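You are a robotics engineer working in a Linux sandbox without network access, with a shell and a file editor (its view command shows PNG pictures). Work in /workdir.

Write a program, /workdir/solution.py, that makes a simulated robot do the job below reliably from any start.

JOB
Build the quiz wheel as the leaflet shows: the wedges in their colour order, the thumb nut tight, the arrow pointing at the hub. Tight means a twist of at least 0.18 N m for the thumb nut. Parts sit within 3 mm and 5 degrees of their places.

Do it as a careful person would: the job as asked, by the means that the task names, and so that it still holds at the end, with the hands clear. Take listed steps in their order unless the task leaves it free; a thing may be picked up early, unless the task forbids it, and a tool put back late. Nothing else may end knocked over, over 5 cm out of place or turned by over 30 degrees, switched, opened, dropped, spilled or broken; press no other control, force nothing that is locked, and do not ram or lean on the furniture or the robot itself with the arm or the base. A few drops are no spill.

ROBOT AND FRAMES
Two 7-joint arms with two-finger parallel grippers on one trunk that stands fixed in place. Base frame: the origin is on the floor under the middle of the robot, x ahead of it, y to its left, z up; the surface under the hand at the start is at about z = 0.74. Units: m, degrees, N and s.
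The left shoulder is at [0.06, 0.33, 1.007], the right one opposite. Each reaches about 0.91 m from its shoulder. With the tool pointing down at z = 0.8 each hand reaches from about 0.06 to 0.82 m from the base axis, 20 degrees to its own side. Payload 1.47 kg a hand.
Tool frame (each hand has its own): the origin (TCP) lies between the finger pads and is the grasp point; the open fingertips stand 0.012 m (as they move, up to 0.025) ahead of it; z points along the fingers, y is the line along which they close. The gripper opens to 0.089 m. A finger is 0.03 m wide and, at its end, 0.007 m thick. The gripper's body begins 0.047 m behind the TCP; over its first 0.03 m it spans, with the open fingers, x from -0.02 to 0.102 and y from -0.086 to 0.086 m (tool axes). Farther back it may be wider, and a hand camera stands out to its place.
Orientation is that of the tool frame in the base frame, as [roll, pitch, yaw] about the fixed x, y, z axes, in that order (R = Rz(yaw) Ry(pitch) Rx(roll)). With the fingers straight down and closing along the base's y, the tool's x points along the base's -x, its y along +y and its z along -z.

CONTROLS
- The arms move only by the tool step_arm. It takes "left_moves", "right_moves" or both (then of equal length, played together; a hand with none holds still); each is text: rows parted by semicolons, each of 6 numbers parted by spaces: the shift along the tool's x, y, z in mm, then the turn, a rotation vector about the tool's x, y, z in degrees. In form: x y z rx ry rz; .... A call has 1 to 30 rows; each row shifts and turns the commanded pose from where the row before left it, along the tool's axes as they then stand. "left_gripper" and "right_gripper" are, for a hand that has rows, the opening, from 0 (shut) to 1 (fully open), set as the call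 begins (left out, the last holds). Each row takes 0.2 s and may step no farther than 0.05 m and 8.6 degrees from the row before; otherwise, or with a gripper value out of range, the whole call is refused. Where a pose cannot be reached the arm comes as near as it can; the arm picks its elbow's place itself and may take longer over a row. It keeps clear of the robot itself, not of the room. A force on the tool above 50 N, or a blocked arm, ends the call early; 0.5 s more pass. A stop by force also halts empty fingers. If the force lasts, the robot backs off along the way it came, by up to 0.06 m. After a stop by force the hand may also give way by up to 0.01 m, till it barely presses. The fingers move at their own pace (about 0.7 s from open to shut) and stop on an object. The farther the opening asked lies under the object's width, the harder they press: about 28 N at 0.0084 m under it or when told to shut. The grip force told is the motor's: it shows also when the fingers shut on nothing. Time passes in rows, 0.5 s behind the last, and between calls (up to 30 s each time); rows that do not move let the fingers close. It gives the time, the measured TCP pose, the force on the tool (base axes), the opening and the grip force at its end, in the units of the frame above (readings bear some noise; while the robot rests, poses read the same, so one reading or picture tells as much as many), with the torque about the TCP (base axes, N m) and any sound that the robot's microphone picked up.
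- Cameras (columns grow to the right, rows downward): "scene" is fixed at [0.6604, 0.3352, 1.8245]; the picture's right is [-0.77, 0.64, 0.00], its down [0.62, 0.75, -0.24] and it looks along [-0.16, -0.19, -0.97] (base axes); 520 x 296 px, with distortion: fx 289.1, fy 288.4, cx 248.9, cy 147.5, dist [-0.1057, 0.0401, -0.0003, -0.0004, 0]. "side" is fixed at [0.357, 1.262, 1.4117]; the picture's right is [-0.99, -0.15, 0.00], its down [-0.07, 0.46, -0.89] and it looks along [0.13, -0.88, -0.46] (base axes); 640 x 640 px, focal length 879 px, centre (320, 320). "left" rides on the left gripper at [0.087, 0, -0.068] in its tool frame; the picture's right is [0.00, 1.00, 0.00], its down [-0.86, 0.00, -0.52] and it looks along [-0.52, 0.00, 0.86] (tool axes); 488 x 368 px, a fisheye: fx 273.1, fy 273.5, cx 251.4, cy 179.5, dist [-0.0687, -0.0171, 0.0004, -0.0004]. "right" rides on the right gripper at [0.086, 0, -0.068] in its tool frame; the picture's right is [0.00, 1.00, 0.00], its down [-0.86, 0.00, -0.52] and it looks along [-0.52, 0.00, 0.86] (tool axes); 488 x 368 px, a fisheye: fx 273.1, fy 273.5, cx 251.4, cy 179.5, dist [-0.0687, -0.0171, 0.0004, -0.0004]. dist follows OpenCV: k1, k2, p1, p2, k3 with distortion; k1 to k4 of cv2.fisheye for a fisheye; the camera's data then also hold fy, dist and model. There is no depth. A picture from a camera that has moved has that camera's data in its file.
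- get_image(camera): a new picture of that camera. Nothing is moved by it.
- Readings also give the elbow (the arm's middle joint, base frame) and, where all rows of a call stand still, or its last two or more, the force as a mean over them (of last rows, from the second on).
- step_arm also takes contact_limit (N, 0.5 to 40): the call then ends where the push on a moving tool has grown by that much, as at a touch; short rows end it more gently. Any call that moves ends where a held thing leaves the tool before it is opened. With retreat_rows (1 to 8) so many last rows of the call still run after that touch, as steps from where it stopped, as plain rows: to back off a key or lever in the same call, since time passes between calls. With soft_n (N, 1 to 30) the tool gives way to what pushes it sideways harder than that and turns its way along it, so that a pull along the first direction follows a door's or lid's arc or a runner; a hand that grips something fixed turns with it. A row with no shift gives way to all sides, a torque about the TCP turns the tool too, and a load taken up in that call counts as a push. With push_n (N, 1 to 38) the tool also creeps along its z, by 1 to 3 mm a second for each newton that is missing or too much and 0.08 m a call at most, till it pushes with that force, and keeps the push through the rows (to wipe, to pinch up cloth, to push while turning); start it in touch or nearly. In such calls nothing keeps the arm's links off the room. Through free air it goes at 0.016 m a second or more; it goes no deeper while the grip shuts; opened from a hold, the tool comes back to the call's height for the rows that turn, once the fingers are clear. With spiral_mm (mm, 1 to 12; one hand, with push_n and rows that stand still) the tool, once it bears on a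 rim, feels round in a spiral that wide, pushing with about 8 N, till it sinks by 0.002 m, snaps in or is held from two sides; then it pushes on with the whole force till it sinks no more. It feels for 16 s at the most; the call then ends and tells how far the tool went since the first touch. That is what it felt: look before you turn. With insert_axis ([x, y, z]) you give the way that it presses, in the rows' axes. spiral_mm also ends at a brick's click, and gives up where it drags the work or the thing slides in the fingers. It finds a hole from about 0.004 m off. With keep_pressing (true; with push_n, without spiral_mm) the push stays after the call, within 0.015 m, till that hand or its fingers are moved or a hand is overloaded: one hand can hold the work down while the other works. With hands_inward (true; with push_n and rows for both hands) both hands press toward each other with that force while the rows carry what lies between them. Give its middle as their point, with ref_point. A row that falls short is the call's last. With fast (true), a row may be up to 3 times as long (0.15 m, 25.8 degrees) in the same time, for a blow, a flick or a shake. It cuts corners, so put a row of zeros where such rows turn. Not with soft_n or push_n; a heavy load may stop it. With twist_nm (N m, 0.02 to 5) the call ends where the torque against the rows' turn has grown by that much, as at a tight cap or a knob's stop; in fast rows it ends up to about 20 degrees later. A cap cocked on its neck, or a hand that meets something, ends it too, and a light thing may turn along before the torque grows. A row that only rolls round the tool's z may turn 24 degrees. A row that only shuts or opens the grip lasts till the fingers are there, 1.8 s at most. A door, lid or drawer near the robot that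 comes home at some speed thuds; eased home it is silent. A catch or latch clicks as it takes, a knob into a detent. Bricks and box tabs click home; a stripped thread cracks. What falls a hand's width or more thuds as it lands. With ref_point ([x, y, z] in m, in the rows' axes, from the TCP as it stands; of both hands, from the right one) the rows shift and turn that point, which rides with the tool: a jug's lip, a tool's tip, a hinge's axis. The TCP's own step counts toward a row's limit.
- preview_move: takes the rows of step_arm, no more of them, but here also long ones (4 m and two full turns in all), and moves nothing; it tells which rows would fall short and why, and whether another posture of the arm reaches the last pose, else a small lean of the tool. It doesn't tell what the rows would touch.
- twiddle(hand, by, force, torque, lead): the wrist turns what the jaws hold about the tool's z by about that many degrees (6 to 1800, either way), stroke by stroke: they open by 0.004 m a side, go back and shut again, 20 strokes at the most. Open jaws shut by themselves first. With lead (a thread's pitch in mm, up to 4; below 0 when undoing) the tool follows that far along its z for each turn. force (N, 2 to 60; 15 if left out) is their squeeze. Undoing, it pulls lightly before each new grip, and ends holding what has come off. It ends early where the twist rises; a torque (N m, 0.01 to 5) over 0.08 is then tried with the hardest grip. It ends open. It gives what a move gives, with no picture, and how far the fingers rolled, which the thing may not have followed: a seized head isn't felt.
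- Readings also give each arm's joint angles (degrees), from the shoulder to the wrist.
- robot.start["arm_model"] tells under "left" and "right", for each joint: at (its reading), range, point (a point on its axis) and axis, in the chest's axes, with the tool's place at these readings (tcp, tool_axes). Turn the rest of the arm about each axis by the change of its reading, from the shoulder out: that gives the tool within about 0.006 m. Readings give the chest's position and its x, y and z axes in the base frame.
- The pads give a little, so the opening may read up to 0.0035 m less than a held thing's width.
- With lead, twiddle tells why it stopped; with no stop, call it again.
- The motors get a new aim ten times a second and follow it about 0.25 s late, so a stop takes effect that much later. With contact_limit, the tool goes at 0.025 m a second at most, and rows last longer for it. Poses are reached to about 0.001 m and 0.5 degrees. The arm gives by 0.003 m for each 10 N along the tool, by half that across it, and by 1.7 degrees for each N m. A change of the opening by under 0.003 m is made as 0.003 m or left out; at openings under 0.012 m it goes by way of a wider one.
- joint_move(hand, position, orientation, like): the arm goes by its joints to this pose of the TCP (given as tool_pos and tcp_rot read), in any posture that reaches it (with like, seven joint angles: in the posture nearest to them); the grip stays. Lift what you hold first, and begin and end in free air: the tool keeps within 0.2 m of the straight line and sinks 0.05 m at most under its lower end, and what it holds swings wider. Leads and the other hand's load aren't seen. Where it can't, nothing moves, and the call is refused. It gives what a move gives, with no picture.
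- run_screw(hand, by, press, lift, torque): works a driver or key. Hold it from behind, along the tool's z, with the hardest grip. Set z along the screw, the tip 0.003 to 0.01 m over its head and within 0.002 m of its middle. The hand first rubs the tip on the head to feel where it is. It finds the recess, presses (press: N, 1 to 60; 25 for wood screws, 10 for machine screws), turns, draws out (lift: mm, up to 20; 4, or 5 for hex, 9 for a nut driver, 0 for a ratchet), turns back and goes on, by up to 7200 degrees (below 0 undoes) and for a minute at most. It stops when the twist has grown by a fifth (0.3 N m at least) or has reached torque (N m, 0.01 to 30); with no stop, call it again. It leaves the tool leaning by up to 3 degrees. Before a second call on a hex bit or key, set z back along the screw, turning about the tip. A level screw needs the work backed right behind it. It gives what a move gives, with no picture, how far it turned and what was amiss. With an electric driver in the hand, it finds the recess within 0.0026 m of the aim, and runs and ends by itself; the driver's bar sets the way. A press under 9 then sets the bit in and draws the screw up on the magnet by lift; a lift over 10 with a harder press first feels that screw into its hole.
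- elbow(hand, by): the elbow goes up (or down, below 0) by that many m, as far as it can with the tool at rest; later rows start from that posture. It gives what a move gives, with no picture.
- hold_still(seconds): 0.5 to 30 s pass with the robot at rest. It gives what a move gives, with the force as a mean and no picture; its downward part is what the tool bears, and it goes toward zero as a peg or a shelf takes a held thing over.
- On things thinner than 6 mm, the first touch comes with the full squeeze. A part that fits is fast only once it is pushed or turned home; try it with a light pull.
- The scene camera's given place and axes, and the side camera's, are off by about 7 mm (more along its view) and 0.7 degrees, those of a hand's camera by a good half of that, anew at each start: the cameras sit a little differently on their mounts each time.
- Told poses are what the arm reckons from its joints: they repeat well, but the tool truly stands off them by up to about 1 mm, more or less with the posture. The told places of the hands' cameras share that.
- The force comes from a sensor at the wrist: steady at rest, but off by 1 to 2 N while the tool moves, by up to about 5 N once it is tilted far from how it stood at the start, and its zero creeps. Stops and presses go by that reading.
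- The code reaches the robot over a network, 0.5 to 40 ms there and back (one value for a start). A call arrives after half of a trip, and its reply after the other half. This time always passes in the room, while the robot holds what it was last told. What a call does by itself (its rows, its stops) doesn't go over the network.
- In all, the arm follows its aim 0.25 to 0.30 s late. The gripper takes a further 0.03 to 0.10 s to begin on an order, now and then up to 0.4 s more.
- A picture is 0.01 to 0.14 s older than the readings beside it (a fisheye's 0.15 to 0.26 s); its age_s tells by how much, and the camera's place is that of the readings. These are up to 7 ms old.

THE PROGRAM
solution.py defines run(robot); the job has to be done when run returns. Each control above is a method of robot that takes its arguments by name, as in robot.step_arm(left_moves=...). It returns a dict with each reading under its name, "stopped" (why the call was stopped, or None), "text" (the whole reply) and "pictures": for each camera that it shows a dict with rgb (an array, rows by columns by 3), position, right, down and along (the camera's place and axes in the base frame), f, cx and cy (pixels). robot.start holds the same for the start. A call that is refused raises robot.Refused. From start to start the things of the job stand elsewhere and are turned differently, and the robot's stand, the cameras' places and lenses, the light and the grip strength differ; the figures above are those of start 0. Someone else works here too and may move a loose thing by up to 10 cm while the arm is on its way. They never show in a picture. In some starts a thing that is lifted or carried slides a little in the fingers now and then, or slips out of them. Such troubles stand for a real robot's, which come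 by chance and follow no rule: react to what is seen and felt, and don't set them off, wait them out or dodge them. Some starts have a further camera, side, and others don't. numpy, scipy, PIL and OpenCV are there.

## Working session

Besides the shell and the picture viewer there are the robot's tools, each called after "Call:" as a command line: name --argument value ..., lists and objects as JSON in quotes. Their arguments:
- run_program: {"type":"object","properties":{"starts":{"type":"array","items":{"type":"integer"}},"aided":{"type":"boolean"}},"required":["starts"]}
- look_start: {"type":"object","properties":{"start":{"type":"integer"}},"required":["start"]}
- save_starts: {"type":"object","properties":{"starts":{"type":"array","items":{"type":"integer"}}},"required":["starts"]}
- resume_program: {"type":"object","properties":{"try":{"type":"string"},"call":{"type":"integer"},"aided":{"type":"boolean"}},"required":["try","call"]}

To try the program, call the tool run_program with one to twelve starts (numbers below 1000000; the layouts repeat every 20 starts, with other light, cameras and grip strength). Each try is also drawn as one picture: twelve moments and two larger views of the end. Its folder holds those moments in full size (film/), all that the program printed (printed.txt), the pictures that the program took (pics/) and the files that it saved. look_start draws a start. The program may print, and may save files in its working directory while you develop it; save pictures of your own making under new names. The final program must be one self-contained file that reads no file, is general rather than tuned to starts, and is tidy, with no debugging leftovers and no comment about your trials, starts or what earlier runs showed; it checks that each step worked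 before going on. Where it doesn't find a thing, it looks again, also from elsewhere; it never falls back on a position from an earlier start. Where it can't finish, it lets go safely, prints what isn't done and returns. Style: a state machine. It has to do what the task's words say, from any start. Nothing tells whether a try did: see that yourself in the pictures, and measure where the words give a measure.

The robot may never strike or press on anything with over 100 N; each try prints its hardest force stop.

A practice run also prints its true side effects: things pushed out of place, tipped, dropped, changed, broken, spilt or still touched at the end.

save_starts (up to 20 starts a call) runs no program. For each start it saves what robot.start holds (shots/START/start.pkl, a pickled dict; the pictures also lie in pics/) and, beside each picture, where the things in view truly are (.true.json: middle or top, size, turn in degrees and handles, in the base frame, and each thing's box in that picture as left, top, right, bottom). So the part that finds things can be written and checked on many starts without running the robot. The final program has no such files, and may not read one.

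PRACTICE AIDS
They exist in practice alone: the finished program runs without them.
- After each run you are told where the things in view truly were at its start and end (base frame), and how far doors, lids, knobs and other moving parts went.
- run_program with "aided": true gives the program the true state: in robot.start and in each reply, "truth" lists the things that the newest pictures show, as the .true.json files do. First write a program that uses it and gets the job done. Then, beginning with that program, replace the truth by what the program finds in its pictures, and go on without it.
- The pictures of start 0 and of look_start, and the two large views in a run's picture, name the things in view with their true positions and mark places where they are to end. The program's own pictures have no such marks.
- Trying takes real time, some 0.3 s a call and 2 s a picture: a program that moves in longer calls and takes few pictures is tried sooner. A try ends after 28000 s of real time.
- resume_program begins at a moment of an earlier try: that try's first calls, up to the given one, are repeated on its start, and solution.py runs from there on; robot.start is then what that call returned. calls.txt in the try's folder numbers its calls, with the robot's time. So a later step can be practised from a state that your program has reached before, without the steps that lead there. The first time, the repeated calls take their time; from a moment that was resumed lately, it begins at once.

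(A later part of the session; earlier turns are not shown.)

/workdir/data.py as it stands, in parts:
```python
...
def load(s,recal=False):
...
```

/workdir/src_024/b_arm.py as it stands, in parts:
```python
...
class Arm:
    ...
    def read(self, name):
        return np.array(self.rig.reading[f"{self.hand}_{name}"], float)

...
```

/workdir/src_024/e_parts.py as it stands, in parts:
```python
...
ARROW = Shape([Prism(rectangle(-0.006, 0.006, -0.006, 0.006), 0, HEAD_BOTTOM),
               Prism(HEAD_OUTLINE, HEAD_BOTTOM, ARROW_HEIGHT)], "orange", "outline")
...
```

```bash
cd /workdir && cat dev_hook.py dev_run.py mkres.py tr.sh sm.py ed.py; echo ------; cat t40.py; echo -----; cat t48.py; cat snap.py data.py
```

```text
import pickle as _pk, time as _time, traceback as _tb
np.set_printoptions(precision=2,suppress=True,linewidth=200)
_VERB=0; _LOG=[]; _TAG=['']; _TXT=[]; _N=[0]
def _say(*a): _TXT.append(' '.join(str(x) for x in a))
def _mm(p): return np.round(np.array(p)*1000,1)
def _ps(p): return '%s yaw %.1f tilt %.1f'%(_mm(p.p),p.yaw,p.tilt) if p is not None else None
def _dev_look(self):
    self.rig.call("hold_still", seconds=0.5)
    r=self.rig.robot.get_image(camera=self.hand); _N[0]+=1
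    _LOG.append((_TAG[0],self.hand,r,{k:v for k,v in self.rig.reading.items() if k not in('text','truth')},self.camera.error.copy(),self.camera.gain.copy()))
    v=View(r["pictures"][self.hand], self.camera, self.tool, self.width); v.index=len(_LOG)-1
    _say('   look #%d'%v.index,self.hand)
    return v
Arm.look=_dev_look
_call=Rig.call
def _dev_call(self,control,**a):
    s=_call(self,control,**a); _N[0]+=1; r=self.reading
    special=s or control not in('step_arm','hold_still') or any(k in a for k in('push_n','twist_nm')) or a.get('contact_limit',6)!=6
    if special:
        h=a.get('hand') or ('left' if 'left_moves' in a else 'right')
        _say('   call',_N[0],control,h,{k:v for k,v in a.items() if not k.endswith('moves') and k not in('insert_axis','like','position','orientation','hand')},'->',s.replace('the force on the tool changed by as much as was asked','touch').split('; the commanded')[0].replace('stopped in ','').replace(' hand)',')'),_mm(r[h+'_tool_pos']),'F',r[h+'_force'],'T',r[h+'_ft_torque'],'w',r[h+'_grip_width'],'t',r['time_s'])
        extra=[l for l in r['text'].split('\n') if l and not l.startswith(('left_','right_','left joints','right joints','chest','time_s','truth','stopped'))]
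        if extra and (control=='twiddle' or 'push_n' in a or s): _say('      text:',' / '.join(extra)[:400])
    return s
Rig.call=_dev_call
_fit=fit_shape
_SH0={id(BASE):'base',id(COLLAR):'collar',id(DISC):'disc',id(NUT):'nut',id(DISH):'dish',id(ARROW):'arrow',**{id(v):k for k,v in WEDGES.items()}}
_FITS=[]
_SH={id(s.prisms):_SH0[id(s)] for s in (BASE,COLLAR,DISC,NUT,DISH,ARROW,*WEDGES.values())}
def _nm(s): return _SH.get(id(s.prisms)) if isinstance(s,Shape) else 'group%d'%len(s.members)
def fit_shape(shape,guess,views,*a,**k):
    f=_fit(shape,guess,views,*a,**k)
    import sys as _s
    who=_s._getframe(1).f_code.co_name
    if not who.startswith(('find_','<','track')):
        d=guess.inverse()@f.pose
        if who=='fit_built': who=_s._getframe(2).f_code.co_name
        if who not in('follow_wheel','review') or f.support<0.75: _say('   fit',who,_nm(shape),'sup %.2f n%d'%(f.support,f.count),'moved',_mm(f.pose.p-guess.p),np.degrees(spin_of(f.pose.R@guess.R.T)).round(1))
        for m,p in shape.members: _FITS.append((who,_SH.get(id(m.prisms)),[v.index for v in views],(guess@p).p,(guess@p).R,(f.pose@p).p,(f.pose@p).R,m.edges))
    return f
_track=track
def track(shape,guesses,view,*a,**k):
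    import sys as _s
    f=_track(shape,guesses,view,*a,**k); who=_s._getframe(1).f_code.co_name; guess=guesses[0]
    if who!='follow_wheel' or f.support<0.75: _say('   fit',who,_nm(shape) if who!='measure_held' else _SH[id(shape.members[0][0].prisms)],'sup %.2f n%d'%(f.support,f.count),'moved',_mm(f.pose.p-guess.p),np.degrees(spin_of(f.pose.R@guess.R.T)).round(1))
    for m,p in shape.members: _FITS.append((who,_SH.get(id(m.prisms)),[view.index],(guess@p).p,(guess@p).R,(f.pose@p).p,(f.pose@p).R,m.edges))
    return f
_follow=Arm.follow
def _dev_follow(self,poses,*a,**k):
    s=_follow(self,poses,*a,**k)
    if s==FELL_SHORT:
        r=self.rig.reading; _say('   SHORT call',_N[0],self.hand,len(poses),'from',_ps(poses[0]),'goal',_ps(poses[-1]),'at',_ps(self.tool),'joints',r[self.hand+'_joint angles'],'F',r[self.hand+'_force'],' / '.join(l for l in r['text'].split('\n') if l and not l.startswith(('left_','right_','left joints','right joints','chest','time_s','truth','stopped')))[:300])
    return s
Arm.follow=_dev_follow
_cal=calibrate
def calibrate(camera,*a):
    r=_cal(camera,*a); _say('   calibrate sup %.2f'%r[1],_mm(camera.error)); return r
def _wrap(cls,name,show=None):
    f=getattr(cls,name)
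    def g(self,*a,**k):
        t=_time.process_time(); _TAG[0]=name
        try: r=f(self,*a,**k)
        except Setback as e: _say(' ',name,'SETBACK',e); raise
        if name!='follow_wheel' or self.bench.wheel: _say(' ',name,'call',_N[0],'cpu %.1f'%(_time.process_time()-t),show(self,r,*a) if show else '')
        return r
    setattr(cls,name,g)
_wrap(Observer,'learn_base',lambda s,r,a:(a.hand,_ps(s.bench.bases[a])))
_wrap(Observer,'overlook',lambda s,r,spot,parts,*a:(_mm(spot).round(),_ps(s.bench.board),{p.name:[_mm(x.p).round() for x in s.bench.loose[p]] for p in parts}))
_wrap(Observer,'look_closely',lambda s,r,p,*a:(p.name,r and _ps(r[1])))
_wrap(Worker,'plan_grip',lambda s,g,a,p,pose,q:(g.kind,'cost %.1f lean %.0f roll %.0f open %.0f'%(g.cost,180-(pose@g.tool).tilt,a.roll(pose@g.tool),g.opening*1000)))
_wrap(Worker,'take',lambda s,r,a,p,pose,g,*x:(p.name,a.width,_mm(s.held[a].pose.p-g.in_hand.p)))
def _hp(s,r,a,v):
    h=s.held[a]; n=h.grip.in_hand; _FITS.append(('held',_SH[id(h.part.shape.prisms)],[v.index],(a.tool@n).p,(a.tool@n).R,(a.tool@h.pose).p,(a.tool@h.pose).R,'all'))
    return _mm(h.pose.p-n.p),np.degrees(spin_of(h.pose.R@n.R.T)).round(1),a.width
_wrap(Worker,'measure_held',_hp)
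_wrap(Observer,'follow_wheel',lambda s,r,*a:{k:'%.1f/%.1f'%(wrap(heading(p(0.02*X))-45*(k+1)),wrap(p.yaw-heading(p.p))) for k,p in sorted(s.bench.wheel.items())})
_wrap(Observer,'feel_top',lambda s,r,*a:_mm(r))
_lg=Worker.let_go
def _let_go(self,arm,*a):
    _say('  let_go',self.held[arm].part.name,_ps(self.held_place(arm)),'F',arm.read('force'),'call',_N[0]); _lg(self,arm,*a)
Worker.let_go=_let_go
_SNAP={}
def _pp(p): return None if p is None else (p.p.tolist(),p.R.tolist())
def _snap(j,state):
    b=j.bench
    _SNAP[_N[0]]=dict(state=state,table=float(b.table),middle=None if b.middle is None else b.middle.tolist(),board=_pp(b.board),bases={a.hand:_pp(p) for a,p in b.bases.items()},loose={k.name:[_pp(p) for p in v] for k,v in b.loose.items()},built=[(k.name,_pp(p)) for k,p in b.built.items()]+[(k,_pp(p)) for k,p in b.wheel.items()],
      arms={a.hand:(a.camera.error.tolist(),a.camera.gain.tolist(),_pp(a.aim),h and (h.part.name,h.part.grips.index(h.grip),_pp(h.pose),_pp(h.origin))) for a,h in j.held.items()},start={k:v for k,v in _START[0].items() if k in('arm_model','chest position','chest axes')},n=_N[0])
_START=[None]
def _restore(robot,s):
    for k,v in s['start'].items(): robot.start[k]=v
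    _START[0]=robot.start; j=Job(robot); b=j.bench; P=lambda q:q and Pose(*q); _N[0]=s['n']
    b.table=s['table']; b.middle=np.array(s['middle']); b.board=P(s['board']); b.bases={getattr(j,h):P(p) for h,p in s['bases'].items()}
    b.loose={j.parts[k]:[P(p) for p in v] for k,v in s['loose'].items()}; b.built={j.parts[k]:P(p) for k,p in s['built'] if k in('collar','dish','disc','nut','arrow')}; b.wheel={(k if isinstance(k,int) else i-2):P(p) for i,(k,p) in enumerate(s['built']) if k not in('collar','dish','disc','nut','arrow')}
    for h,(e,g,aim,held) in s['arms'].items():
        a=getattr(j,h); a.camera.error=np.array(e); a.camera.gain=np.array(g); a.aim=P(aim); a.samples=3
        if held:
            p=j.parts[held[0]]; j.held[a]=Held(p,p.grips[held[1]],P(held[3])); j.held[a].pose=P(held[2])
    return j
def _state(name):
    f=getattr(Job,name.lower())
    def g(self):
        _snap(self,name); _say('STATE',name,'call',_N[0],'t',self.rig.reading['time_s'])
        try: return f(self)
        except Setback as e: _say('SETBACK',name,e); raise
    setattr(Job,name.lower(),g)
for _s in State:
    if _s is not State.DONE: _state(_s.name)
def _dump():
    _pk.dump(_LOG,open('log.pkl','wb')); _pk.dump(_FITS,open('fits.pkl','wb')); _pk.dump(_SNAP,open('snap.pkl','wb')); open('trace.txt','w').write('\n'.join(_TXT)+'\n')


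def run(robot):
    _START[0]=robot.start
    try:
        Job(robot).work()
    except Exception as e:
        _say(_tb.format_exc()); print(repr(e))
    finally:
        _dump()
# mkres.py RUN CALL [extra dev file] : build solution.py that resumes there
import sys,pickle,os
s=pickle.load(open(f'runs/{sys.argv[1]}/snap.pkl','rb'))[int(sys.argv[2])]
open('dev_resume.py','w').write(f'''

_S={s!r}
def run(robot):
    try:
        j=_restore(robot,_S)
        globals().get('_experiment',lambda j:j.work(State[_S['state']]))(j)
    except Exception as e:
        _say(_tb.format_exc()); print(repr(e))
    finally:
        _dump()
''')
os.system('./build.sh dev_hook.py dev_resume.py '+' '.join(sys.argv[3:])+' && python3 -c "import solution"')
print(s['state'])
#!/bin/sh
# tr.sh run [from pattern]
cat runs/$1/trace.txt | sed 's/array//g; s/np.float64//g' | sed -n "/${2:-look_closely}/,\$p" | awk '/look #/{split($2,a,"#"); n=a[2]; next} {print (n!=""?"#" n:"") $0; n=""}' | grep -v "^  File\|^    [a-z~^]\|^Traceback\|^      *[~^]" | cut -c1-${3:-230}
# sm.py RUNPREFIX : short summary of traces
import sys,glob,re
for run in sorted(glob.glob('runs/%s*'%sys.argv[1]),key=lambda r:int(r.split('start')[1])):
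    try: L=open(run+'/trace.txt').read().replace('array','').replace('np.float64','').split('\n')
    except: continue
    out=[]; st=''; ov=0; lc=0
    for l in L:
        if l.startswith('STATE'): st=l.split()[1][:3]
        elif l.startswith('SETBACK'): out.append('!%s:%s'%(st,' '.join(l.split()[2:])[:46]))
        elif 'spiral_mm' in l: out.append('spiral@'+st)
        elif l.startswith('  feel_top'): out.append('%s%s'%(st,l.split()[-1]))
        elif 'fit check' in l: out.append('chk '+' '.join(l.split()[3:]).replace('moved ',''))
        elif "'contact_limit': 3.5" in l: out.append('pull:'+('Y' if 'touch' in l else 'N'))
        elif 'twist_nm' in l: out.append('T'+re.search(r'T \[.*?, .*?, (.*?)\]',l).group(1))
        elif 'fingers rolled' in l: out.append('r'+re.search(r'rolled: (-?\d+)',l).group(1))
        elif l.startswith('  overlook'): ov+=1
        elif l.startswith('  look_closely') and 'None' in l: lc+=1
        elif 'Traceback' in l: out.append('CRASH')
        elif l.startswith('  measure_held'):
            m=re.findall(r'\[(.*?)\]',l); v=[float(x) for x in m[0].split(',')]; a=[float(x) for x in m[-1].split(',')]
            if max(map(abs,v))>3 or max(map(abs,a))>5: out.append('slid@%s%s%s'%(st,v,a))
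        elif 'fit measure_held' in l and float(l.split()[4])<0.55 and int(l.split()[5][1:])>45: out.append('lo@%s%s'%(l.split()[2],l.split()[4]))
    print(run[5:],'ov%d lc%d'%(ov,lc),' '.join(out)[:900])
import os
def _f(f): return '/workdir/'+(f if '.' in f else 'src/%s.py'%f)
def sub(f,*pairs):
    f=_f(f); s=open(f).read()
    for a,b in zip(pairs[::2],pairs[1::2]):
        assert s.count(a)==1,(f,a,s.count(a))
        s=s.replace(a,b)
    open(f,'w').write(s)
def between(f,a,b,new):
    f=_f(f); s=open(f).read(); i=s.index(a); j=s.index(b,i) if b else len(s)
    open(f,'w').write(s[:i]+new+s[j:])
------
# the flatness check: variants against truth
exec(open('data.py').read())
SH={'base':BASE,'collar':COLLAR,'disc':DISC,'nut':NUT,'dish':DISH,'arrow':ARROW,**WEDGES}
CS=[]
for run in sorted(glob.glob('runs/02[24]*')):
    V,_,_=loadlog(run); F=pickle.load(open(run+'/fits.pkl','rb'))
    for n,f in enumerate(F):
        if f[0]!='wedges': continue
        vs=[V[i] for i in f[2]]
        for v in vs: v.camera=Camera(); v.camera.error,v.camera.gain=v.more
        t=sorted([t for t in vs[1].truth if f[1] in t['name']],key=lambda t:np.linalg.norm(t['centre']-f[5]))[0]
        fw=[g for g in F[max(0,n-11):n] if g[2]==f[2][1:] and g[0] in('follow_wheel','follow_base') and g[1]!='base']
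        oth=[(SH[g[1]],Pose(g[5],g[6])) for g in fw if flat_distance(g[5],f[3])>.01]
        me=[Pose(g[3],g[4]) for g in fw if flat_distance(g[5],f[3])<=.01][0]
        CS.append((run[5:],f,vs,t,oth,me))
def rep(label,col):
    R=[]
    for run,f,vs,t,oth,me in CS:
        sh=WEDGES[f[1]].using('top',colour=col(f[1])); tr=track(sh,[me],vs[1],level(.002,.0001,3),oth); g=tr.pose
        p=fit_shape(sh,g,vs,S,(5,3,2,2),oth).pose; z=(sh.corners(p)-sh.corners(g))[:,2]
        R.append((z.max()*1000,run,f[2][0],f[1],round(p.tilt,1),t['tilt'],t['centre'][2],tr.support))
        for v in vs: v.maps.clear()
    R.sort(reverse=True); print(label,len(R),'median %.1f'%np.median([r[0] for r in R]),'minsup %.2f'%min(r[-1] for r in R),[('%.1f'%r[0],*map(str,r[1:-1])) for r in R[:5]])
S=[0.002,0.002,0.002,4,4,3]
rep('faint',lambda c:'faint '+c)
rep('plain',lambda c:c)
rep('fy',lambda c:'faint yellow' if c=='yellow' else c)
-----
exec(open('data.py').read())
ims=[]
for run,idx in (('024_start148',(35,36)),('024_start147',(34,35))):
    V,cams,T=loadlog('runs/'+run); F=pickle.load(open('runs/'+run+'/fits.pkl','rb'))
    f=[f for f in F if f[0]=='wedges' and tuple(f[2])==idx][0]
    for i in idx:
        v=V[i]; v.camera.error,v.camera.gain=v.more
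        ims.append(draw(v,[(WEDGES[f[1]].using('top',colour='faint red'),Pose(f[5],f[6]))],z=4,box=190 if 1 else 0))
    print([ (t['centre'],t.get('tilt')) for t in V[idx[1]].truth if 'red' in t['name']])
sheet(ims,2)
exec(open('/workdir/off.py').read())
def snapjob(run,call=None,state=None):
    S=pickle.load(open(f'/workdir/runs/{run}/snap.pkl','rb'))
    if call is None: call=max(k for k in S if state in (None,S[k]['state']))
    s=S[call]; n=int(run.split('start')[1].split('_')[0])
    class R: start=pickle.load(open(f'/workdir/shots/{n%20}/start.pkl','rb'))
    for k,v in s['start'].items(): R.start[k]=v
    j=Job(R); b=j.bench; P=lambda q:q and Pose(*q)
    b.table=s['table']; b.middle=np.array(s['middle']); b.board=P(s['board']); b.bases={getattr(j,h):P(p) for h,p in s['bases'].items()}
    b.loose={j.parts[k]:[P(p) for p in v] for k,v in s['loose'].items()}; b.built={j.parts[k]:P(p) for k,p in s['built'] if k in('collar','dish','disc','nut','arrow')}; b.wheel={(k if isinstance(k,int) else i-2):P(p) for i,(k,p) in enumerate(s['built']) if k not in('collar','dish','disc','nut','arrow')}
    for h,(e,g,aim,held) in s['arms'].items():
        a=getattr(j,h); a.camera.error=np.array(e); a.camera.gain=np.array(g); a.aim=P(aim)
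        if held:
            p=j.parts[held[0]]; j.held[a]=Held(p,p.grips[held[1]],P(held[3])); j.held[a].pose=P(held[2])
    return j
import os
os.environ['OPENBLAS_NUM_THREADS']='1'
exec(open('/workdir/lib.py').read())
import time,sys
RUNS={int(r.split('start')[1]):r for r in sorted(glob.glob('/workdir/runs/00[78]_start*'))}
def load(s,recal=False):
    run=RUNS[s]; V,cams,T=loadlog(run); f=run+'/cal.pkl'
    if recal or not os.path.exists(f):
        out={}
        for h in ('right','left'):
            vs=[v for v in V if v.h==h]; balance_colours(vs[0])
            t=time.time(); b=find_base(vs[0],0.74); t1=time.time()-t
            if b is None: print(s,h,'no base in mid'); b=find_base(vs[1],0.74)
            b,sup=calibrate(cams[h],vs[:5],BASE,b)
            tr=T['quiz wheel base'][0]
            print(s,h,'sup %.2f'%sup,(b([.015,0,0])-[*tr['centre'][:2],0.762])*1000,'yaw %.2f'%wrap(b.yaw-tr['yaw']-90),cams[h].error*1000,cams[h].gain,'%.1f %.1f'%(t1,time.time()-t))
            out[h]=(cams[h].error,cams[h].gain,b.p,b.R)
        pickle.dump(out,open(f,'wb'))
    out=pickle.load(open(f,'rb'))
    for h in out: cams[h].error,cams[h].gain=out[h][:2]
    return V,T,Pose(*out['right'][2:])
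def tagged(V,tag,h=None): return [v for v in V if v.tag==tag and h in (None,v.h)]
```

```bash
cd /workdir && cat lib.py | head -70; grep -c "does not lie flat" runs/01[6-9]*/trace.txt runs/02*/trace.txt | grep -v ":0"; grep -h "let_go.*wedge" runs/024*/trace.txt | sed 's/array//' | awk -F'[][]' '{print $2}' | awk '{print $NF}' | sort -n | awk '{a[NR]=$1} END{print a[1],a[int(NR*.1)],a[int(NR/2)],a[int(NR*.9)],a[NR],NR}'
```

```text
import pickle, json, glob, os
for f in sorted(glob.glob('/workdir/src/[a-h]_*.py')): exec(compile(open(f).read(),f,'exec'))
np.set_printoptions(precision=2,suppress=True,linewidth=170)
def rpose(r,h): return Pose(r[h+'_tool_pos'],Rotation.from_euler('xyz',r[h+'_tcp_rot'],degrees=True).as_matrix())
def white(v):
    im=v.raw; mx=im.max(2); mn=im.min(2); m=(mx>90)&(mx<250)&(mn>0.75*mx)
    return 1/np.median(im[m]/im[m].mean(1,keepdims=True),0)
def loadlog(run):
    L=pickle.load(open(run+'/log.pkl','rb')); cams={'left':Camera(),'right':Camera()}; V=[]; T={}
    for tag,h,r,rr,*more in L:
        v=View(r['pictures'][h],cams[h],rpose(rr,h),rr[h+'_grip_width']); v.tag=tag; v.h=h; v.more=more; v.truth=r.get("truth",[])
        if not hasattr(cams[h],'set'): cams[h].gain=white(v); cams[h].set=1
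        V.append(v)
        for t in r.get('truth',[]): T.setdefault(t['name'],{})[tuple(t['centre'])]=t
    return V,cams,{k:list(v.values()) for k,v in T.items()}
def draw(v,things,z=2,box=None,reach=3,others=()):
    im=cv2.resize(v.raw[:,:,::-1].astype(np.uint8),None,fx=z,fy=z,interpolation=cv2.INTER_CUBIC); P=[]
    for shape,pose in things:
        pts,px,n=shape.contour(pose,v,list(others)+[t for t in things if t[1] is not pose and t[0].prisms is not shape.prisms])
        if not len(pts): continue
        o,w=find_edges(v,shape,px,n,reach); P.append(px)
        for a,b,c in zip(px,px+o[:,None]*n,w):
            f=lambda q:tuple(int(round(x)) for x in ((q+0.5)*z-0.5)*8)
            cv2.circle(im,f(a),6,(0,255,0) if c>0.5 else (0,0,255),-1,cv2.LINE_AA,3)
            if c>0.5: cv2.line(im,f(a),f(b),(255,0,255),1,cv2.LINE_AA,3)
    if box:
        c=(np.vstack(P).min(0)+np.vstack(P).max(0))/2 if P else v.centre
        im=cv2.getRectSubPix(im,(box*z,box*z),tuple(float(round(x)) for x in c*z))
    return im
def sheet(ims,n,name='v/a.png'):
    ims=list(ims)
    while len(ims)%n: ims.append(ims[0]*0)
    cv2.imwrite(name,np.vstack([np.hstack(ims[i:i+n]) for i in range(0,len(ims),n)]))
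def fitdims(make,d0,poses,views,spread,dsp,reaches=(8,5,3,3,2,2,2),bias=0.05):
    "joint fit of dims (mm) and poses; make(d,i)"
    from scipy.spatial import cKDTree
    nd=len(d0); n=len(poses); x=np.r_[np.zeros(6*n),np.array(d0)/1000,0]; prior=x.copy()
    sp=np.r_[list(np.r_[spread[:3],np.radians(spread[3:])])*n,np.ones(nd)*dsp/1000,bias]
    for reach in reaches:
        M=[];D=[]
        for i,g in enumerate(poses):
            sh=make(x[6*n:-1],i); ms=match_edges(sh,g.nudged(x[6*i:6*i+6]),views[i] if isinstance(views[0],list) else views,reach,())
            allp=lambda s:np.vstack([np.c_[p.points,p.faces+100*k] for k,p in enumerate(s.prisms)])
            A=allp(sh); tg=np.vstack([p.tangents for p in sh.prisms]); J=[]
            for e in np.eye(nd):
                B=allp(make(x[6*n:-1]+e*1e-5,i)); dd=B[cKDTree(B).query(A)[1],:3]-A[:,:3]; J.append((dd-tg*(dd*tg).sum(1)[:,None])/1e-5)
            J=np.stack(J,2); tr=cKDTree(A[:,:3])
            M+=[(i,m,J[tr.query(m[1])[1]]) for m in ms]
        dc=x[6*n:-1].copy()
        res=lambda v:np.concatenate([((m[0].project(poses[i].nudged(v[6*i:6*i+6])(m[1]+J@(v[6*n:-1]-dc)))-m[2])*m[3]).sum(1)+v[-1] for i,m,J in M])
        w=np.concatenate([m[4] for i,m,J in M]); x=solve(res,w,x,prior,sp,reach/2)
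    r=res(x); print('dims',x[6*n:-1]*1000,'bias',round(x[-1],2),'sup',(w*(abs(r)<1)).mean().round(2),'mad',np.median(abs(r)).round(2))
    return x[6*n:-1],[g.nudged(x[6*i:6*i+6]) for i,g in enumerate(poses)]
runs/018_start107/trace.txt:3
runs/024_start147/trace.txt:1
runs/024_start148/trace.txt:5
runs/024_start153/trace.txt:1
runs/024_start155/trace.txt:1
16. 16.4 18.4 19. 19.7 104
```

```bash
cd /workdir && ./tr.sh 024_start152 "STATE WEDGES" 200 | grep -n -B14 -A22 "does not go into the dish" | head -70; ./tr.sh 024_start145 "STATE ARROW" 220 | head -60
```

```text
58-#47   fit follow_base group2 sup 0.92 n276 moved [-0.2 -0.8  0. ] [0. 0. 0.]
59-  follow_wheel call 255 cpu 0.4 {0: '-1.4/1.1', 1: '-1.8/1.1', 2: '-1.9/1.0', 3: '-2.0/0.8'}
60-   fit wedges blue sup 0.99 n105 moved [ 0.1 -0.1  0.6] [-0.9 -0.5  0.1]
61-STATE WEDGES call 255 t 432.8
62-#49  look_closely call 263 cpu 1.9 ('green wedge', '[302.5 237.4 747.9] yaw 5.6 tilt 0.8')
63-  plan_grip call 263 cpu 0.2 ('round', 'cost 0.0 lean 1 roll 47 open 27')
64-#50   fit take green sup 0.84 n105 moved [-0.  -0.5 -0.8] [ 0.8  0.2 -0. ]
65-   call 268 step_arm left {'contact_limit': 4} -> row 15 (left): touch [302.5 236.3 783.4] F [0.0, -0.1, 0.5] T [-0.02, -0.04, 0.0] w 0.027 t 452.1
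66-  take call 269 cpu 0.1 ('green wedge', 0.0129, ([-0.3,  0. ,  0. ]))
67-#51   fit measure_held green sup 1.00 n73 moved [-0.4  0.4 -1.1] [ 0.5 -0.2  0.2]
68-  measure_held call 274 cpu 0.0 (([-0.7,  0.6,  1.1]), ([-0. , -0.5, -0.2]), 0.0129)
69-   fit follow_base group2 sup 0.77 n204 moved [0.  1.3 0. ] [-0.  0.  0.]
70-   call 276 step_arm left {'contact_limit': 4} -> row 29 (left): touch [329.4 -95.2 822.5] F [-1.0, -0.4, 1.5] T [-0.04, 0.0, 0.01] w 0.0129 t 470.8
71-   call 277 step_arm left {'contact_limit': 4} -> row 4 (left): touch [329.2 -96.1 822.5] F [-0.5, -0.9, 1.7] T [-0.12, 0.08, -0.02] w 0.0129 t 472.2
72:SETBACK WEDGES the green wedge does not go into the dish
73-#52   fit follow_base group2 sup 0.83 n267 moved [ 0.3 -1.2  0. ] [ 0.  0. -0.]
74-  follow_wheel call 283 cpu 0.2 {0: '-3.3/0.8', 1: '-3.4/0.4', 2: '-4.5/1.4', 3: '-4.4/1.1'}
75-STATE WEDGES call 283 t 482.8
76-#53   fit measure_held green sup 0.98 n73 moved [-0.2 -0.2 -1.2] [ 3.9 -2.  -5.3]
77-  measure_held call 288 cpu 0.0 (([-1.9,  0.5,  2.2]), ([ 0.2, -4.9,  5.1]), 0.0129)
78-   fit follow_base group2 sup 0.74 n199 moved [-0.2  0.7 -0. ] [ 0.   0.  -0.1]
79-   call 290 step_arm left {'contact_limit': 4} ->  [329.8 -92.4 823.9] F [-1.9, -1.2, 0.6] T [-0.1, 0.02, 0.02] w 0.0129 t 502.2
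80-   call 291 step_arm left {'contact_limit': 4} -> row 12 (left): touch [328.8 -94.8 815.4] F [-1.2, 0.1, 1.7] T [-0.13, -0.06, 0.02] w 0.0129 t 505.1
81-  let_go green wedge [-35.4 -31.9  18.2] yaw -139.1 tilt 0.2 F [-0.5  0.3  0.2] call 292
82-#55   fit follow_base group2 sup 0.93 n276 moved [ 0.1 -0.8  0. ] [0.  0.  0.1]
83-  follow_wheel call 300 cpu 0.3 {0: '-3.4/0.8', 1: '-3.8/0.6', 2: '-4.2/1.1', 3: '-4.5/1.5', 4: '-2.8/-1.5'}
84-   fit wedges green sup 1.00 n123 moved [-0.1  0.2  0.5] [ 1.   0.1 -0.4]
85-STATE WEDGES call 300 t 514.6
86-#57  look_closely call 309 cpu 1.9 ('red wedge', '[434.2 447.7 739.8] yaw -92.7 tilt 0.7')
87-  plan_grip call 309 cpu 0.1 ('round', 'cost 0.1 lean 1 roll -70 open 27')
88-#58   fit take red sup 1.00 n93 moved [-0.6  0.5 -0.7] [ 0.  -0.6 -0.1]
89-   call 315 step_arm left {'contact_limit': 4} -> row 15 (left): touch [432.8 449.2 775.3] F [0.1, 0.8, 1.1] T [-0.13, 0.0, 0.0] w 0.027 t 539.9
90-  take call 316 cpu 0.1 ('red wedge', 0.0129, ([0.6, 0. , 0. ]))
91-#59   fit measure_held red sup 0.98 n70 moved [ 0.4 -0.9 -0.5] [-0.5 -0.4 -1.7]
92-  measure_held call 321 cpu 0.0 (([1.7, 0.4, 0.5]), ([-0. ,  0.7,  1.7]), 0.0129)
93-   fit follow_base group2 sup 0.76 n230 moved [-0.3  0.5  0.1] [-0. -0.  0.]
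94-   call 324 step_arm left {'contact_limit': 4} ->  [ 360.6 -105.7  821.9] F [-0.1, -1.9, 0.8] T [-0.2, -0.04, -0.01] w 0.0129 t 559.2
STATE ARROW call 524 t 979.1
#96  look_closely call 544 cpu 5.3 ('arrow', '[ 312.9 -407.2  749.2] yaw 76.6 tilt 84.0')
  plan_grip call 544 cpu 22.1 ('post', 'cost 2.7 lean 15 roll 2 open 26')
#97   fit take arrow sup 0.60 n106 moved [-0.7 -0.   0. ] [0.4 0.2 0.2]
   call 550 step_arm right {'contact_limit': 4} ->  [ 290.7 -395.9  775.2] F [-0.4, -0.4, 0.4] T [0.07, -0.06, 0.02] w 0.0255 t 1043.8
  take call 551 cpu 0.1 ('arrow', 0.012, ([-0.8,  0. , -0. ]))
#98   fit measure_held arrow sup 0.88 n117 moved [-0.7  0.4 -0.5] [ 1.7 -1.   0.8]
  measure_held call 557 cpu 0.6 (([-1.2, -0.1,  1.1]), ([ 0.4, -1.4, -1.6]), 0.012)
#99   fit take arrow sup 0.92 n118 moved [-0.2  0.  -0.3] [ 0.1 -0.2 -0.3]
   call 561 step_arm left {'contact_limit': 4} ->  [ 417.1 -101.6  920.2] F [-0.1, 0.9, -0.2] T [-0.11, -0.02, -0.03] w 0.042 t 1066.4
  take call 562 cpu 0.1 ('arrow', 0.028, ([-0.5,  0. ,  0.7]))
  let_go arrow [ -18.8 -124.7   85.3] yaw 21.1 tilt 26.3 F [-1.4 -0.7  0. ] call 562
#100   fit measure_held arrow sup 0.88 n114 moved [-1.5  0.3 -0.5] [-0.2 -0.3 -0.2]
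  measure_held call 569 cpu 0.2 (([-1.7,  0.1,  1.2]), ([-0.2,  0.3,  0.2]), 0.028)
   fit follow_base group2 sup 0.84 n191 moved [-0.1 -0.2  0. ] [ 0.  0. -0.]
   call 571 step_arm left {'contact_limit': 4} -> row 6 (left): touch [585.7 -25.2 843.3] F [-0.5, 1.1, -0.3] T [-0.01, 0.08, -0.01] w 0.028 t 1087.6
   call 576 step_arm left {'contact_limit': 4} -> row 5 (left): touch [585.4 -25.1 843.3] F [-0.1, 0.8, -0.3] T [-0.03, 0.08, 0.0] w 0.028 t 1093.0
   call 581 step_arm left {'contact_limit': 4} -> row 6 (left): touch [584.3 -24.5 840.2] F [1.1, 0.2, -0.5] T [-0.08, -0.05, 0.0] w 0.028 t 1098.5
   call 585 step_arm left {'contact_limit': 4} -> row 11 (left): touch [585.5 -25.1 828.3] F [1.8, 0.3, 0.4] T [-0.09, -0.05, -0.01] w 0.028 t 1104.2
   call 589 step_arm left {'contact_limit': 4} -> row 3 (left): touch [583.1 -25.5 843.2] F [1.3, 3.0, -0.3] T [0.19, -0.06, -0.01] w 0.028 t 1108.3
   call 592 step_arm left {'contact_limit': 4} -> row 4 (left): touch [585.8 -23.5 844.9] F [0.5, 0.8, 0.4] T [-0.1, 0.03, 0.0] w 0.028 t 1111.6
SETBACK ARROW the arrow does not go into its socket
#101   fit follow_base group2 sup 0.89 n268 moved [0.1 0.5 0.1] [-0. -0.  0.]
  follow_wheel call 602 cpu 0.7 {0: '-6.7/0.5', 1: '-6.7/0.4', 2: '-7.5/1.3', 3: '-8.6/2.0', 4: '-8.5/0.5', 5: '-9.1/1.5', 6: '-8.3/1.4', 7: '-8.1/1.4'}
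STATE ARROW call 602 t 1126.2
#102   fit measure_held arrow sup 0.87 n123 moved [0.3 0.  0.5] [-0.2 -1.2  0.5]
  measure_held call 607 cpu 0.3 (([-0.2,  0.2,  1. ]), ([-0.3,  1.5, -0.3]), 0.028)
   fit follow_base group2 sup 0.88 n183 moved [-0.4 -0.3  0. ] [ 0.  0. -0.]
   call 611 step_arm left {'contact_limit': 4} -> row 12 (left): touch [585.6 -24.9 828.2] F [0.1, 0.6, -0.2] T [-0.05, -0.02, -0.01] w 0.028 t 1147.4
   call 612 step_arm left {'push_n': 15} ->  [587.6 -25.6 827.7] F [-3.8, 2.9, 14.5] T [0.07, 0.28, 0.02] w 0.028 t 1149.0
  let_go arrow [123.9  -0.8 -16.7] yaw 179.9 tilt 0.3 F [-3.8  2.9 14.5] call 612
   SHORT call 614 left 1 from [588.1 -25.7 847.7] yaw -6.0 tilt 178.5 goal [588.1 -25.7 847.7] yaw -6.0 tilt 178.5 at [586.9 -24.9 836.5] yaw -6.0 tilt 178.4 joints [50.1, 43.4, -23.2, 79.2, 18.3, 62.6, 17.8] F [0.5, 0.5
STATE CHECK call 615 t 1152.7
#103   fit follow_base group2 sup 0.81 n235 moved [0.1 0.4 0. ] [-0. -0.  0.]
  follow_wheel call 620 cpu 0.7 {0: '-6.7/0.5', 1: '-6.8/0.4', 2: '-7.5/1.3', 3: '-8.6/2.1', 4: '-8.5/0.4', 5: '-9.0/1.4', 6: '-8.3/1.3', 7: '-8.2/1.3'}
#105   fit check arrow sup 0.72 n191 moved [ 0.4 -1.5  2.1] [-0.9 -1.5 -0.1]
```

```bash
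cd /workdir && cat > t50.py <<'E'
import glob,re
for run in sorted(glob.glob('runs/018*')+glob.glob('runs/02[24]*')):
    L=open(run+'/trace.txt').read().replace('array','').split('\n')
    i=[k for k,l in enumerate(L) if l.startswith('STATE ARROW')]
    if not i: continue
    L=L[i[0]:]; out=[]; on=False; seat=None
    for l in L:
        if 'fit follow_base' in l: on=True
        if l.startswith('STATE'): on=False
        if on and 'call' in l and ("'contact_limit': 4" in l or 'push_n' in l):
            m=re.findall(r'\[(.*?)\]',l.split('->')[1]); p=[float(x) for x in m[0].split()]; F=[float(x) for x in m[1].split(',')]
            out.append(('P' if 'push_n' in l else '',p,F))
        if 'let_go arrow' in l and out:
            lg=l.split('let_go arrow')[1].split('yaw')[0]; break
    if not out: continue
    s=out[-2][1] if len(out)>1 else out[-1][1]
    print(run[5:8],run[-3:],' '.join('%s(%.1f %.1f %.1f)'%(t,p[0]-s[0],p[1]-s[1],p[2]-s[2]) for t,p,F in out),out[-1][2],lg)
E
python3 t50.py
```

```text
018 100 (0.0 0.0 0.0) P(0.7 0.2 -0.2) [-1.9, 2.5, 15.2]  [123.7   0.1 -15.8] 
018 102 (2.1 -0.5 17.2) (1.7 0.4 17.2) (0.0 0.0 0.0) P(1.0 -0.2 -0.3) [-3.2, 3.6, 15.4]  [122.4  -0.3 -17.5] 
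018 104 (-3.5 -0.1 16.8) (-3.1 1.1 16.9) (-2.9 -0.1 17.0) (0.0 0.0 0.0) P(0.4 -0.1 -0.2) [-1.5, 0.3, 14.5]  [124.2   0.3 -17.2] 
018 105 (0.0 0.0 0.0) P(1.8 -0.2 -0.5) [-4.0, 2.8, 14.7]  [123.8  -0.5 -17.3] 
018 107 (1.0 0.3 16.8) (0.0 0.0 0.0) P(1.1 0.6 -0.3) [-4.2, -1.3, 14.8]  [123.    0.5 -17.1] 
018 110 (0.0 0.0 0.0) P(1.9 -0.7 -0.3) [-5.0, 3.2, 14.2]  [123.9  -0.6 -17.4] 
018 112 (0.0 0.0 0.0) P(1.1 -0.6 -0.4) [-2.0, 3.4, 14.9]  [123.   -0.7 -16.6] 
018 113 (0.0 0.0 0.0) P(1.4 -0.5 -0.4) [-3.6, 4.0, 15.2]  [122.7  -0.6 -17.3] 
018 115 (0.0 0.0 0.0) P(1.5 -0.4 -0.2) [-4.1, 2.4, 14.8]  [123.1  -0.2 -17.5] 
018 116 (4.4 -1.1 16.7) (2.5 -0.2 16.6) (0.0 0.0 0.0) P(1.7 -0.5 -0.5) [-3.4, 3.9, 15.1]  [122.2  -0.5 -17.1] 
018 119 (0.0 0.0 0.0) P(1.7 -1.0 0.2) [-3.0, 3.8, 14.3]  [124.   -0.7 -16.8] 
022 120 (0.0 0.0 0.0) P(1.9 -0.5 -0.6) [-2.7, 2.4, 15.6]  [123.3  -0.8 -17.7] 
022 121 (1.3 -0.6 16.9) (0.0 0.0 0.0) P(1.3 -0.8 -0.3) [-3.5, 3.0, 16.0]  [122.9  -0.6 -17.2] 
022 122 (0.7 0.0 16.2) (0.0 0.0 0.0) P(0.5 -0.4 -0.1) [-3.4, 2.7, 15.1]  [122.4  -0.6 -16.3] 
022 123 (0.0 0.0 0.0) P(1.3 0.9 -0.3) [-3.5, -1.2, 13.6]  [122.8   0.7 -17.2] 
022 126 (0.0 0.0 0.0) P(1.0 -1.1 -0.5) [-4.5, 3.4, 15.0]  [123.3  -1.  -16.3] 
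022 129 (0.0 0.0 0.0) P(1.8 0.3 -0.4) [-3.2, -3.7, 14.8]  [124.4   0.9 -15.8] 
022 134 (0.0 0.0 0.0) P(0.7 0.1 -0.3) [-3.2, -3.8, 15.2]  [122.7   0.2 -16.9] 
022 136 (0.0 0.0 0.0) P(2.0 -0.6 -0.7) [-3.5, 3.8, 15.1]  [123.5  -0.7 -16.9] 
022 137 (0.0 0.0 0.0) P(1.8 -0.9 -0.5) [-4.6, 2.8, 15.4]  [120.5   1.  -15.6] 
022 138 (0.0 0.0 0.0) P(0.9 -0.4 -0.2) [-6.0, 3.5, 15.9]  [122.5  -0.3 -17.1] 
022 139 (0.0 0.0 0.0) P(0.6 -1.0 -0.5) [-2.1, 4.7, 15.5]  [122.8  -0.5 -16.5] 
024 140 (1.3 0.1 16.2) (0.0 0.0 0.0) P(0.9 -0.6 -0.2) [-3.4, 1.4, 15.6]  [122.8  -0.4 -16.4] 
024 143 (0.0 0.0 0.0) P(2.0 0.6 -0.3) [-5.6, -1.9, 14.8]  [124.5   0.8 -16.5] 
024 144 (0.4 0.1 15.1) (0.0 0.0 0.0) P(0.4 0.1 -0.1) [-1.9, -2.2, 14.7]  [123.2   0.2 -15.2] 
024 145 (0.1 -0.3 15.1) (-0.2 -0.2 15.1) (-1.3 0.4 12.0) (-0.1 -0.2 0.1) (-2.5 -0.6 15.0) (0.2 1.4 16.7) (0.0 0.0 0.0) P(2.0 -0.7 -0.5) [-3.8, 2.9, 14.5]  [123.9  -0.8 -16.7] 
024 147 (0.0 0.0 0.0) P(1.1 0.3 -0.4) [-4.1, -1.5, 14.3]  [123.8   0.5 -16.4] 
024 148 (0.0 0.0 0.0) P(1.7 -0.1 -0.2) [-3.6, 1.8, 15.0]  [124.3  -0.5 -16.4] 
024 150 (0.0 0.0 0.0) P(1.9 -0.4 -0.1) [-3.3, 2.6, 14.8]  [123.8  -0.4 -16.6] 
024 151 (1.5 0.2 16.8) (2.0 0.7 16.9) (0.0 0.0 0.0) P(2.4 0.7 -0.5) [-3.2, -2.2, 14.0]  [124.3   0.5 -17.4] 
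024 152 (0.0 0.0 0.0) P(1.2 -0.8 -0.5) [-2.6, 3.6, 15.5]  [122.9  -1.2 -17. ] 
024 153 (0.0 0.0 0.0) P(1.9 -0.9 -0.1) [-5.2, 2.9, 15.0]  [123.4  -0.2 -16.6] 
024 155 (0.0 0.0 0.0) P(1.1 -0.3 -0.2) [-4.0, 2.6, 14.2]  [123.   -0.6 -16.8] 
024 158 (0.0 0.0 0.0) P(1.7 -1.0 -0.3) [-5.0, 3.0, 15.4]  [123.4  -0.9 -17. ] 
```

```bash
cd /workdir && cat > t51.py <<'E'
import glob,re
R=[]
for run in sorted(glob.glob('runs/02[24]*')):
    L=open(run+'/trace.txt').read().replace('array','').split('\n'); st=''
    for k,l in enumerate(L):
        if l.startswith('STATE'): st=l.split()[1]
        if 'fit follow_base' in l:
            s=float(l.split()[4]); n=int(l.split()[5][1:])
            if s<0.66: R.append((s,n,run[5:8],run[-3:],st,'hover' if 'measure_held' in L[k-1] else 'top',l.split('moved')[1]))
for r in sorted(R): print(*r)
E
python3 t51.py; ./tr.sh 024_start155 "STATE ARROW" 330 | head -30;  ./tr.sh 024_start150 "STATE ARROW" 220 | head -16
```

```text
0.01 221 024 151 COLLAR top  [-1.2  1.8 -0. ] [ 0.   0.  -0.2]
0.03 162 024 151 COLLAR hover  [-1.1 -0.7  0. ] [-0.   0.   0.5]
0.48 75 024 147 DISC hover  [ 1.  -0.2  0. ] [-0.  -0.  -0.1]
0.56 72 024 147 DISC hover  [ 1.1 -0.5  0. ] [-0. -0. -0.]
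0.58 84 024 144 DISC hover  [ 0.4 -0.2  0.1] [ 0.  -0.   0.5]
0.59 130 024 150 DISC hover  [ 0.2 -0.5  0.1] [-0. -0. -0.]
0.65 95 024 140 DISC hover  [ 1.1 -0.4  0.1] [-0.  -0.   0.3]
STATE ARROW call 558 t 1021.9
#97  look_closely call 569 cpu 4.1 ('arrow', '[ 532.4 -185.1  760.6] yaw 31.3 tilt 89.2')
  plan_grip call 569 cpu 18.5 ('post', 'cost 2.8 lean 9 roll 101 open 26')
#98   fit take arrow sup 0.85 n135 moved [-0.7  0.  -0.3] [ 0.3 -0.6 -0. ]
   call 575 step_arm right {'contact_limit': 4} ->  [ 524.5 -165.8  782.9] F [-0.1, 0.8, 0.4] T [-0.13, -0.02, 0.05] w 0.0256 t 1073.4
  take call 576 cpu 0.1 ('arrow', 0.0123, ([0.9, 0. , 0.4]))
#99   fit measure_held arrow sup 0.93 n116 moved [ 0.3  0.1 -0.6] [-1.9  1.8  3. ]
  measure_held call 582 cpu 0.8 (([0.5, 0.6, 0.4]), ([ 3.2, -1.9, -1.5]), 0.0123)
#100   fit take arrow sup 0.89 n117 moved [-1.9  0.2 -0.3] [-0.   0.9 -0.8]
   call 586 step_arm left {'contact_limit': 4} ->  [419.  -98.4 918. ] F [-0.1, 0.3, -0.5] T [-0.1, 0.0, 0.02] w 0.042 t 1094.7
  take call 587 cpu 0.1 ('arrow', 0.0279, ([-0. ,  0. ,  0.3]))
  let_go arrow [-117.3 -173.2  110.7] yaw 5.5 tilt 56.9 F [1.1 1.8 0.5] call 587
   SHORT call 591 left 29 from [427.2 -95.6 917.9] yaw -174.2 tilt 125.0 goal [669.1  -3.9 921.4] yaw -2.3 tilt 180.0 at [645.6 -12.7 921.3] yaw -17.9 tilt 174.9 joints [175.6, -73.7, -89.5, 57.6, -73.5, 94.9, 36.6] F [-1.0, 0.2, -0.2] left hand out of reach, approached as far as the arm can: row 27 (row 27: joint 1 at its end (
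SETBACK ARROW left hand: the arm fell short
   call 595 joint_move left {} ->  [ 349.9  439.8 1000. ] F [-0.6, 0.3, 0.4] T [-0.06, -0.08, 0.02] w 0.0279 t 1117.9
#101   fit follow_base group2 sup 0.90 n267 moved [0.6 0.5 0.1] [-0.   0.   0.1]
  follow_wheel call 598 cpu 0.4 {0: '-3.8/-0.5', 1: '-3.7/-1.1', 2: '-5.5/0.7', 3: '-6.1/1.8', 4: '-3.8/0.8', 5: '-4.3/0.9', 6: '-4.7/1.5', 7: '-4.9/2.0'}
STATE ARROW call 598 t 1123.3
#102   fit measure_held arrow sup 0.86 n120 moved [-2.1 -0.6 -0.4] [-0.1  0.1 -0.2]
  measure_held call 603 cpu 0.2 (([-2.3,  0.7,  0.8]), ([-0.1, -0.1,  0.2]), 0.0279)
   fit follow_base group2 sup 0.84 n194 moved [-0.5 -0.9  0. ] [ 0.   0.  -0.1]
   call 607 step_arm left {'contact_limit': 4} -> row 14 (left): touch [671.3  -4.1 827.2] F [-0.7, 0.5, 1.1] T [-0.09, -0.08, 0.01] w 0.0279 t 1145.8
   call 608 step_arm left {'push_n': 15} ->  [672.4  -4.4 827. ] F [-4.0, 2.6, 14.2] T [0.07, 0.22, 0.0] w 0.0279 t 1147.3
  let_go arrow [123.   -0.6 -16.8] yaw 179.9 tilt 0.1 F [-4.   2.6 14.2] call 608
   SHORT call 610 left 1 from [672.4  -4.4 847. ] yaw -2.2 tilt 179.9 goal [672.4  -4.4 847. ] yaw -2.2 tilt 179.9 at [671.5  -4.4 835.7] yaw -2.2 tilt 179.8 joints [18.2, 58.2, 21.7, 52.9, -19.5, 72.0, 34.2] F [-0.6, 0.6, 0.4] 
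STATE CHECK call 611 t 1151.3
#103   fit follow_base group2 sup 0.92 n227 moved [0.2 0.7 0.1] [-0.  0. -0.]
  follow_wheel call 615 cpu 0.6 {0: '-4.3/-0.4', 1: '-4.7/-0.3', 2: '-5.2/0.5', 3: '-5.7/1.3', 4: '-3.4/0.5', 5: '-4.0/1.2', 6: '-4.7/1.8', 7: '-5.2/2.1'}
#105   fit check arrow sup 0.79 n193 moved [-0.9 -0.7  1.2] [ 0.2 -0.3  0.1]
STATE ARROW call 511 t 966.3
#92  look_closely call 519 cpu 2.2 ('arrow', '[ 228.9 -269.9  747.2] yaw -124.2 tilt 71.3')
  plan_grip call 519 cpu 16.2 ('post', 'cost 3.5 lean 11 roll 122 open 19')
#93   fit take arrow sup 0.89 n78 moved [ 0.8 -0.6 -0.1] [ 0.2  0.3 -0.2]
   call 524 step_arm right {'contact_limit': 4} ->  [ 236.1 -276.2  767.9] F [-0.4, 0.4, 1.3] T [-0.02, 0.03, -0.01] w 0.0184 t 1008.1
  take SETBACK the fingers missed the arrow
SETBACK ARROW the fingers missed the arrow
#94   fit follow_base group2 sup 0.97 n266 moved [-0.  -0.1  0. ] [ 0.  0. -0.]
  follow_wheel call 532 cpu 0.5 {0: '1.8/-0.4', 1: '1.9/-1.1', 2: '1.4/-0.4', 3: '0.7/0.5', 4: '0.3/0.5', 5: '-0.3/0.6', 6: '-0.5/0.7', 7: '-0.4/0.1'}
STATE ARROW call 532 t 1023.2
#96  look_closely call 539 cpu 2.3 ('arrow', '[ 229.2 -269.5  746.9] yaw -124.7 tilt 71.3')
  plan_grip call 539 cpu 19.0 ('post', 'cost 3.5 lean 11 roll 121 open 19')
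#97   fit take arrow sup 0.91 n73 moved [ 0.5 -0.9 -0.1] [ 0.2  0.4 -0.2]
   call 544 step_arm right {'contact_limit': 4} -> row 13 (right): touch [ 235.8 -275.3  767.9] F [-0.2, 0.4, 1.3] T [-0.03, -0.01, -0.01] w 0.0184 t 1068.5
  take call 545 cpu 0.1 ('arrow', 0.012, ([-1. ,  0. ,  0.9]))
#98   fit measure_held arrow sup 0.94 n106 moved [-3.2 -0.6 -0.2] [ 2.4  1.  -1.2]
```

```bash
cd /workdir && cat > t52.py <<'E'
import glob,pickle,numpy as np
for run in sorted(glob.glob('runs/02[24]*')):
    L=pickle.load(open(run+'/log.pkl','rb'))
    o=[]
    for tag,h,r,rr,*m in L[-9:]:
        if h=='left' or 1: o.append('%s%s'%(h[0],np.round(np.array(rr[h+'_joint angles'])[[0,2]]).astype(int).tolist()))
    lo=min((rr[h+'_elbow'][2],h,tag) for tag,h,r,rr,*m in L)
    print(run[5:8],run[-3:],' '.join(o[-7:]).replace(', ',','),lo)
E
python3 t52.py
```

```text
022 120 l[23,-19] l[24,-18] l[18,-19] l[39,-45] l[39,-44] l[93,-61] l[74,-45] (1.011, 'left', 'look_closely')
022 121 r[44,-67] l[122,-86] l[133,-94] l[159,-127] l[80,-52] l[85,-54] l[102,-73] (1.1848, 'left', 'take')
022 122 r[-12,-5] l[74,-34] l[75,-33] l[54,-41] r[28,5] r[19,13] r[24,15] (1.112, 'left', 'take')
022 123 r[-8,-19] r[2,-14] r[-12,-4] r[13,16] r[6,26] r[11,21] r[19,22] (1.124, 'right', 'look_closely')
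022 126 r[25,-63] l[120,-81] l[134,-90] l[174,-115] r[54,-17] r[61,-28] r[58,-22] (1.131, 'left', 'take')
022 129 r[-4,-28] r[7,-23] r[-10,-6] r[17,11] r[6,22] r[23,7] r[28,8] (1.1409, 'left', 'measure_held')
022 131 l[5,-6] l[25,9] l[9,-2] l[4,-4] l[23,11] l[8,0] l[2,-3] (1.179, 'left', 'take')
022 134 r[-16,6] r[-4,10] r[-29,26] r[13,38] l[12,22] l[26,14] l[21,12] (1.1471, 'right', 'take')
022 136 r[-6,-4] l[19,19] l[21,20] l[22,9] l[30,10] l[8,37] l[5,33] (1.2439, 'right', 'look_closely')
022 137 r[81,-84] l[24,12] l[25,13] l[30,6] l[25,5] l[39,12] l[36,10] (1.1979, 'left', 'take')
022 138 r[8,-56] l[14,17] l[16,19] l[28,3] l[30,9] l[28,16] l[24,13] (1.2071, 'right', 'take')
022 139 r[-18,-23] l[122,-86] l[133,-94] l[172,-117] r[31,9] r[10,28] r[15,30] (1.144, 'left', 'overlook')
024 140 r[72,-111] l[79,-40] l[80,-38] l[53,-54] l[107,-77] l[75,-65] l[87,-73] (1.128, 'left', 'take')
024 143 r[4,-32] r[15,-29] r[8,-27] r[29,-4] r[29,3] r[31,0] r[34,2] (1.19, 'left', 'take')
024 144 r[7,-30] r[16,-26] r[15,-20] r[23,10] r[13,20] r[30,4] r[35,5] (1.112, 'right', 'take')
024 145 l[47,1] l[53,-26] r[36,2] l[52,-25] r[36,3] r[34,2] r[40,1] (1.199, 'left', 'take')
024 147 r[-3,-16] r[8,-12] r[-9,2] r[19,19] l[21,14] l[38,0] l[36,-2] (1.146, 'right', 'take')
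024 148 r[56,-23] l[53,-8] l[54,-7] l[40,-35] l[72,-44] l[62,-48] l[73,-56] (1.139, 'left', 'take')
024 150 r[37,-46] l[37,9] l[38,10] l[44,-15] l[48,-9] l[47,-4] l[45,-7] (1.203, 'right', 'take')
024 151 r[-2,-16] r[7,-11] r[-5,5] r[17,18] r[0,31] r[24,9] r[31,8] (1.0932, 'right', 'follow_wheel')
024 152 r[-24,-22] l[122,-86] l[134,-94] l[172,-116] r[34,9] r[2,38] r[5,42] (1.1888, 'left', 'take')
024 153 r[8,22] l[122,-86] l[133,-94] l[162,-122] l[93,-56] l[100,-61] l[128,-92] (1.114, 'left', 'look_closely')
024 155 l[120,-80] l[134,-90] r[18,16] l[18,23] l[-3,37] l[29,15] l[20,17] (1.1199, 'right', 'take')
024 158 r[-3,-41] l[22,9] l[24,11] l[33,-3] l[36,4] l[34,9] l[30,7] (1.2321, 'left', 'look_closely')
```

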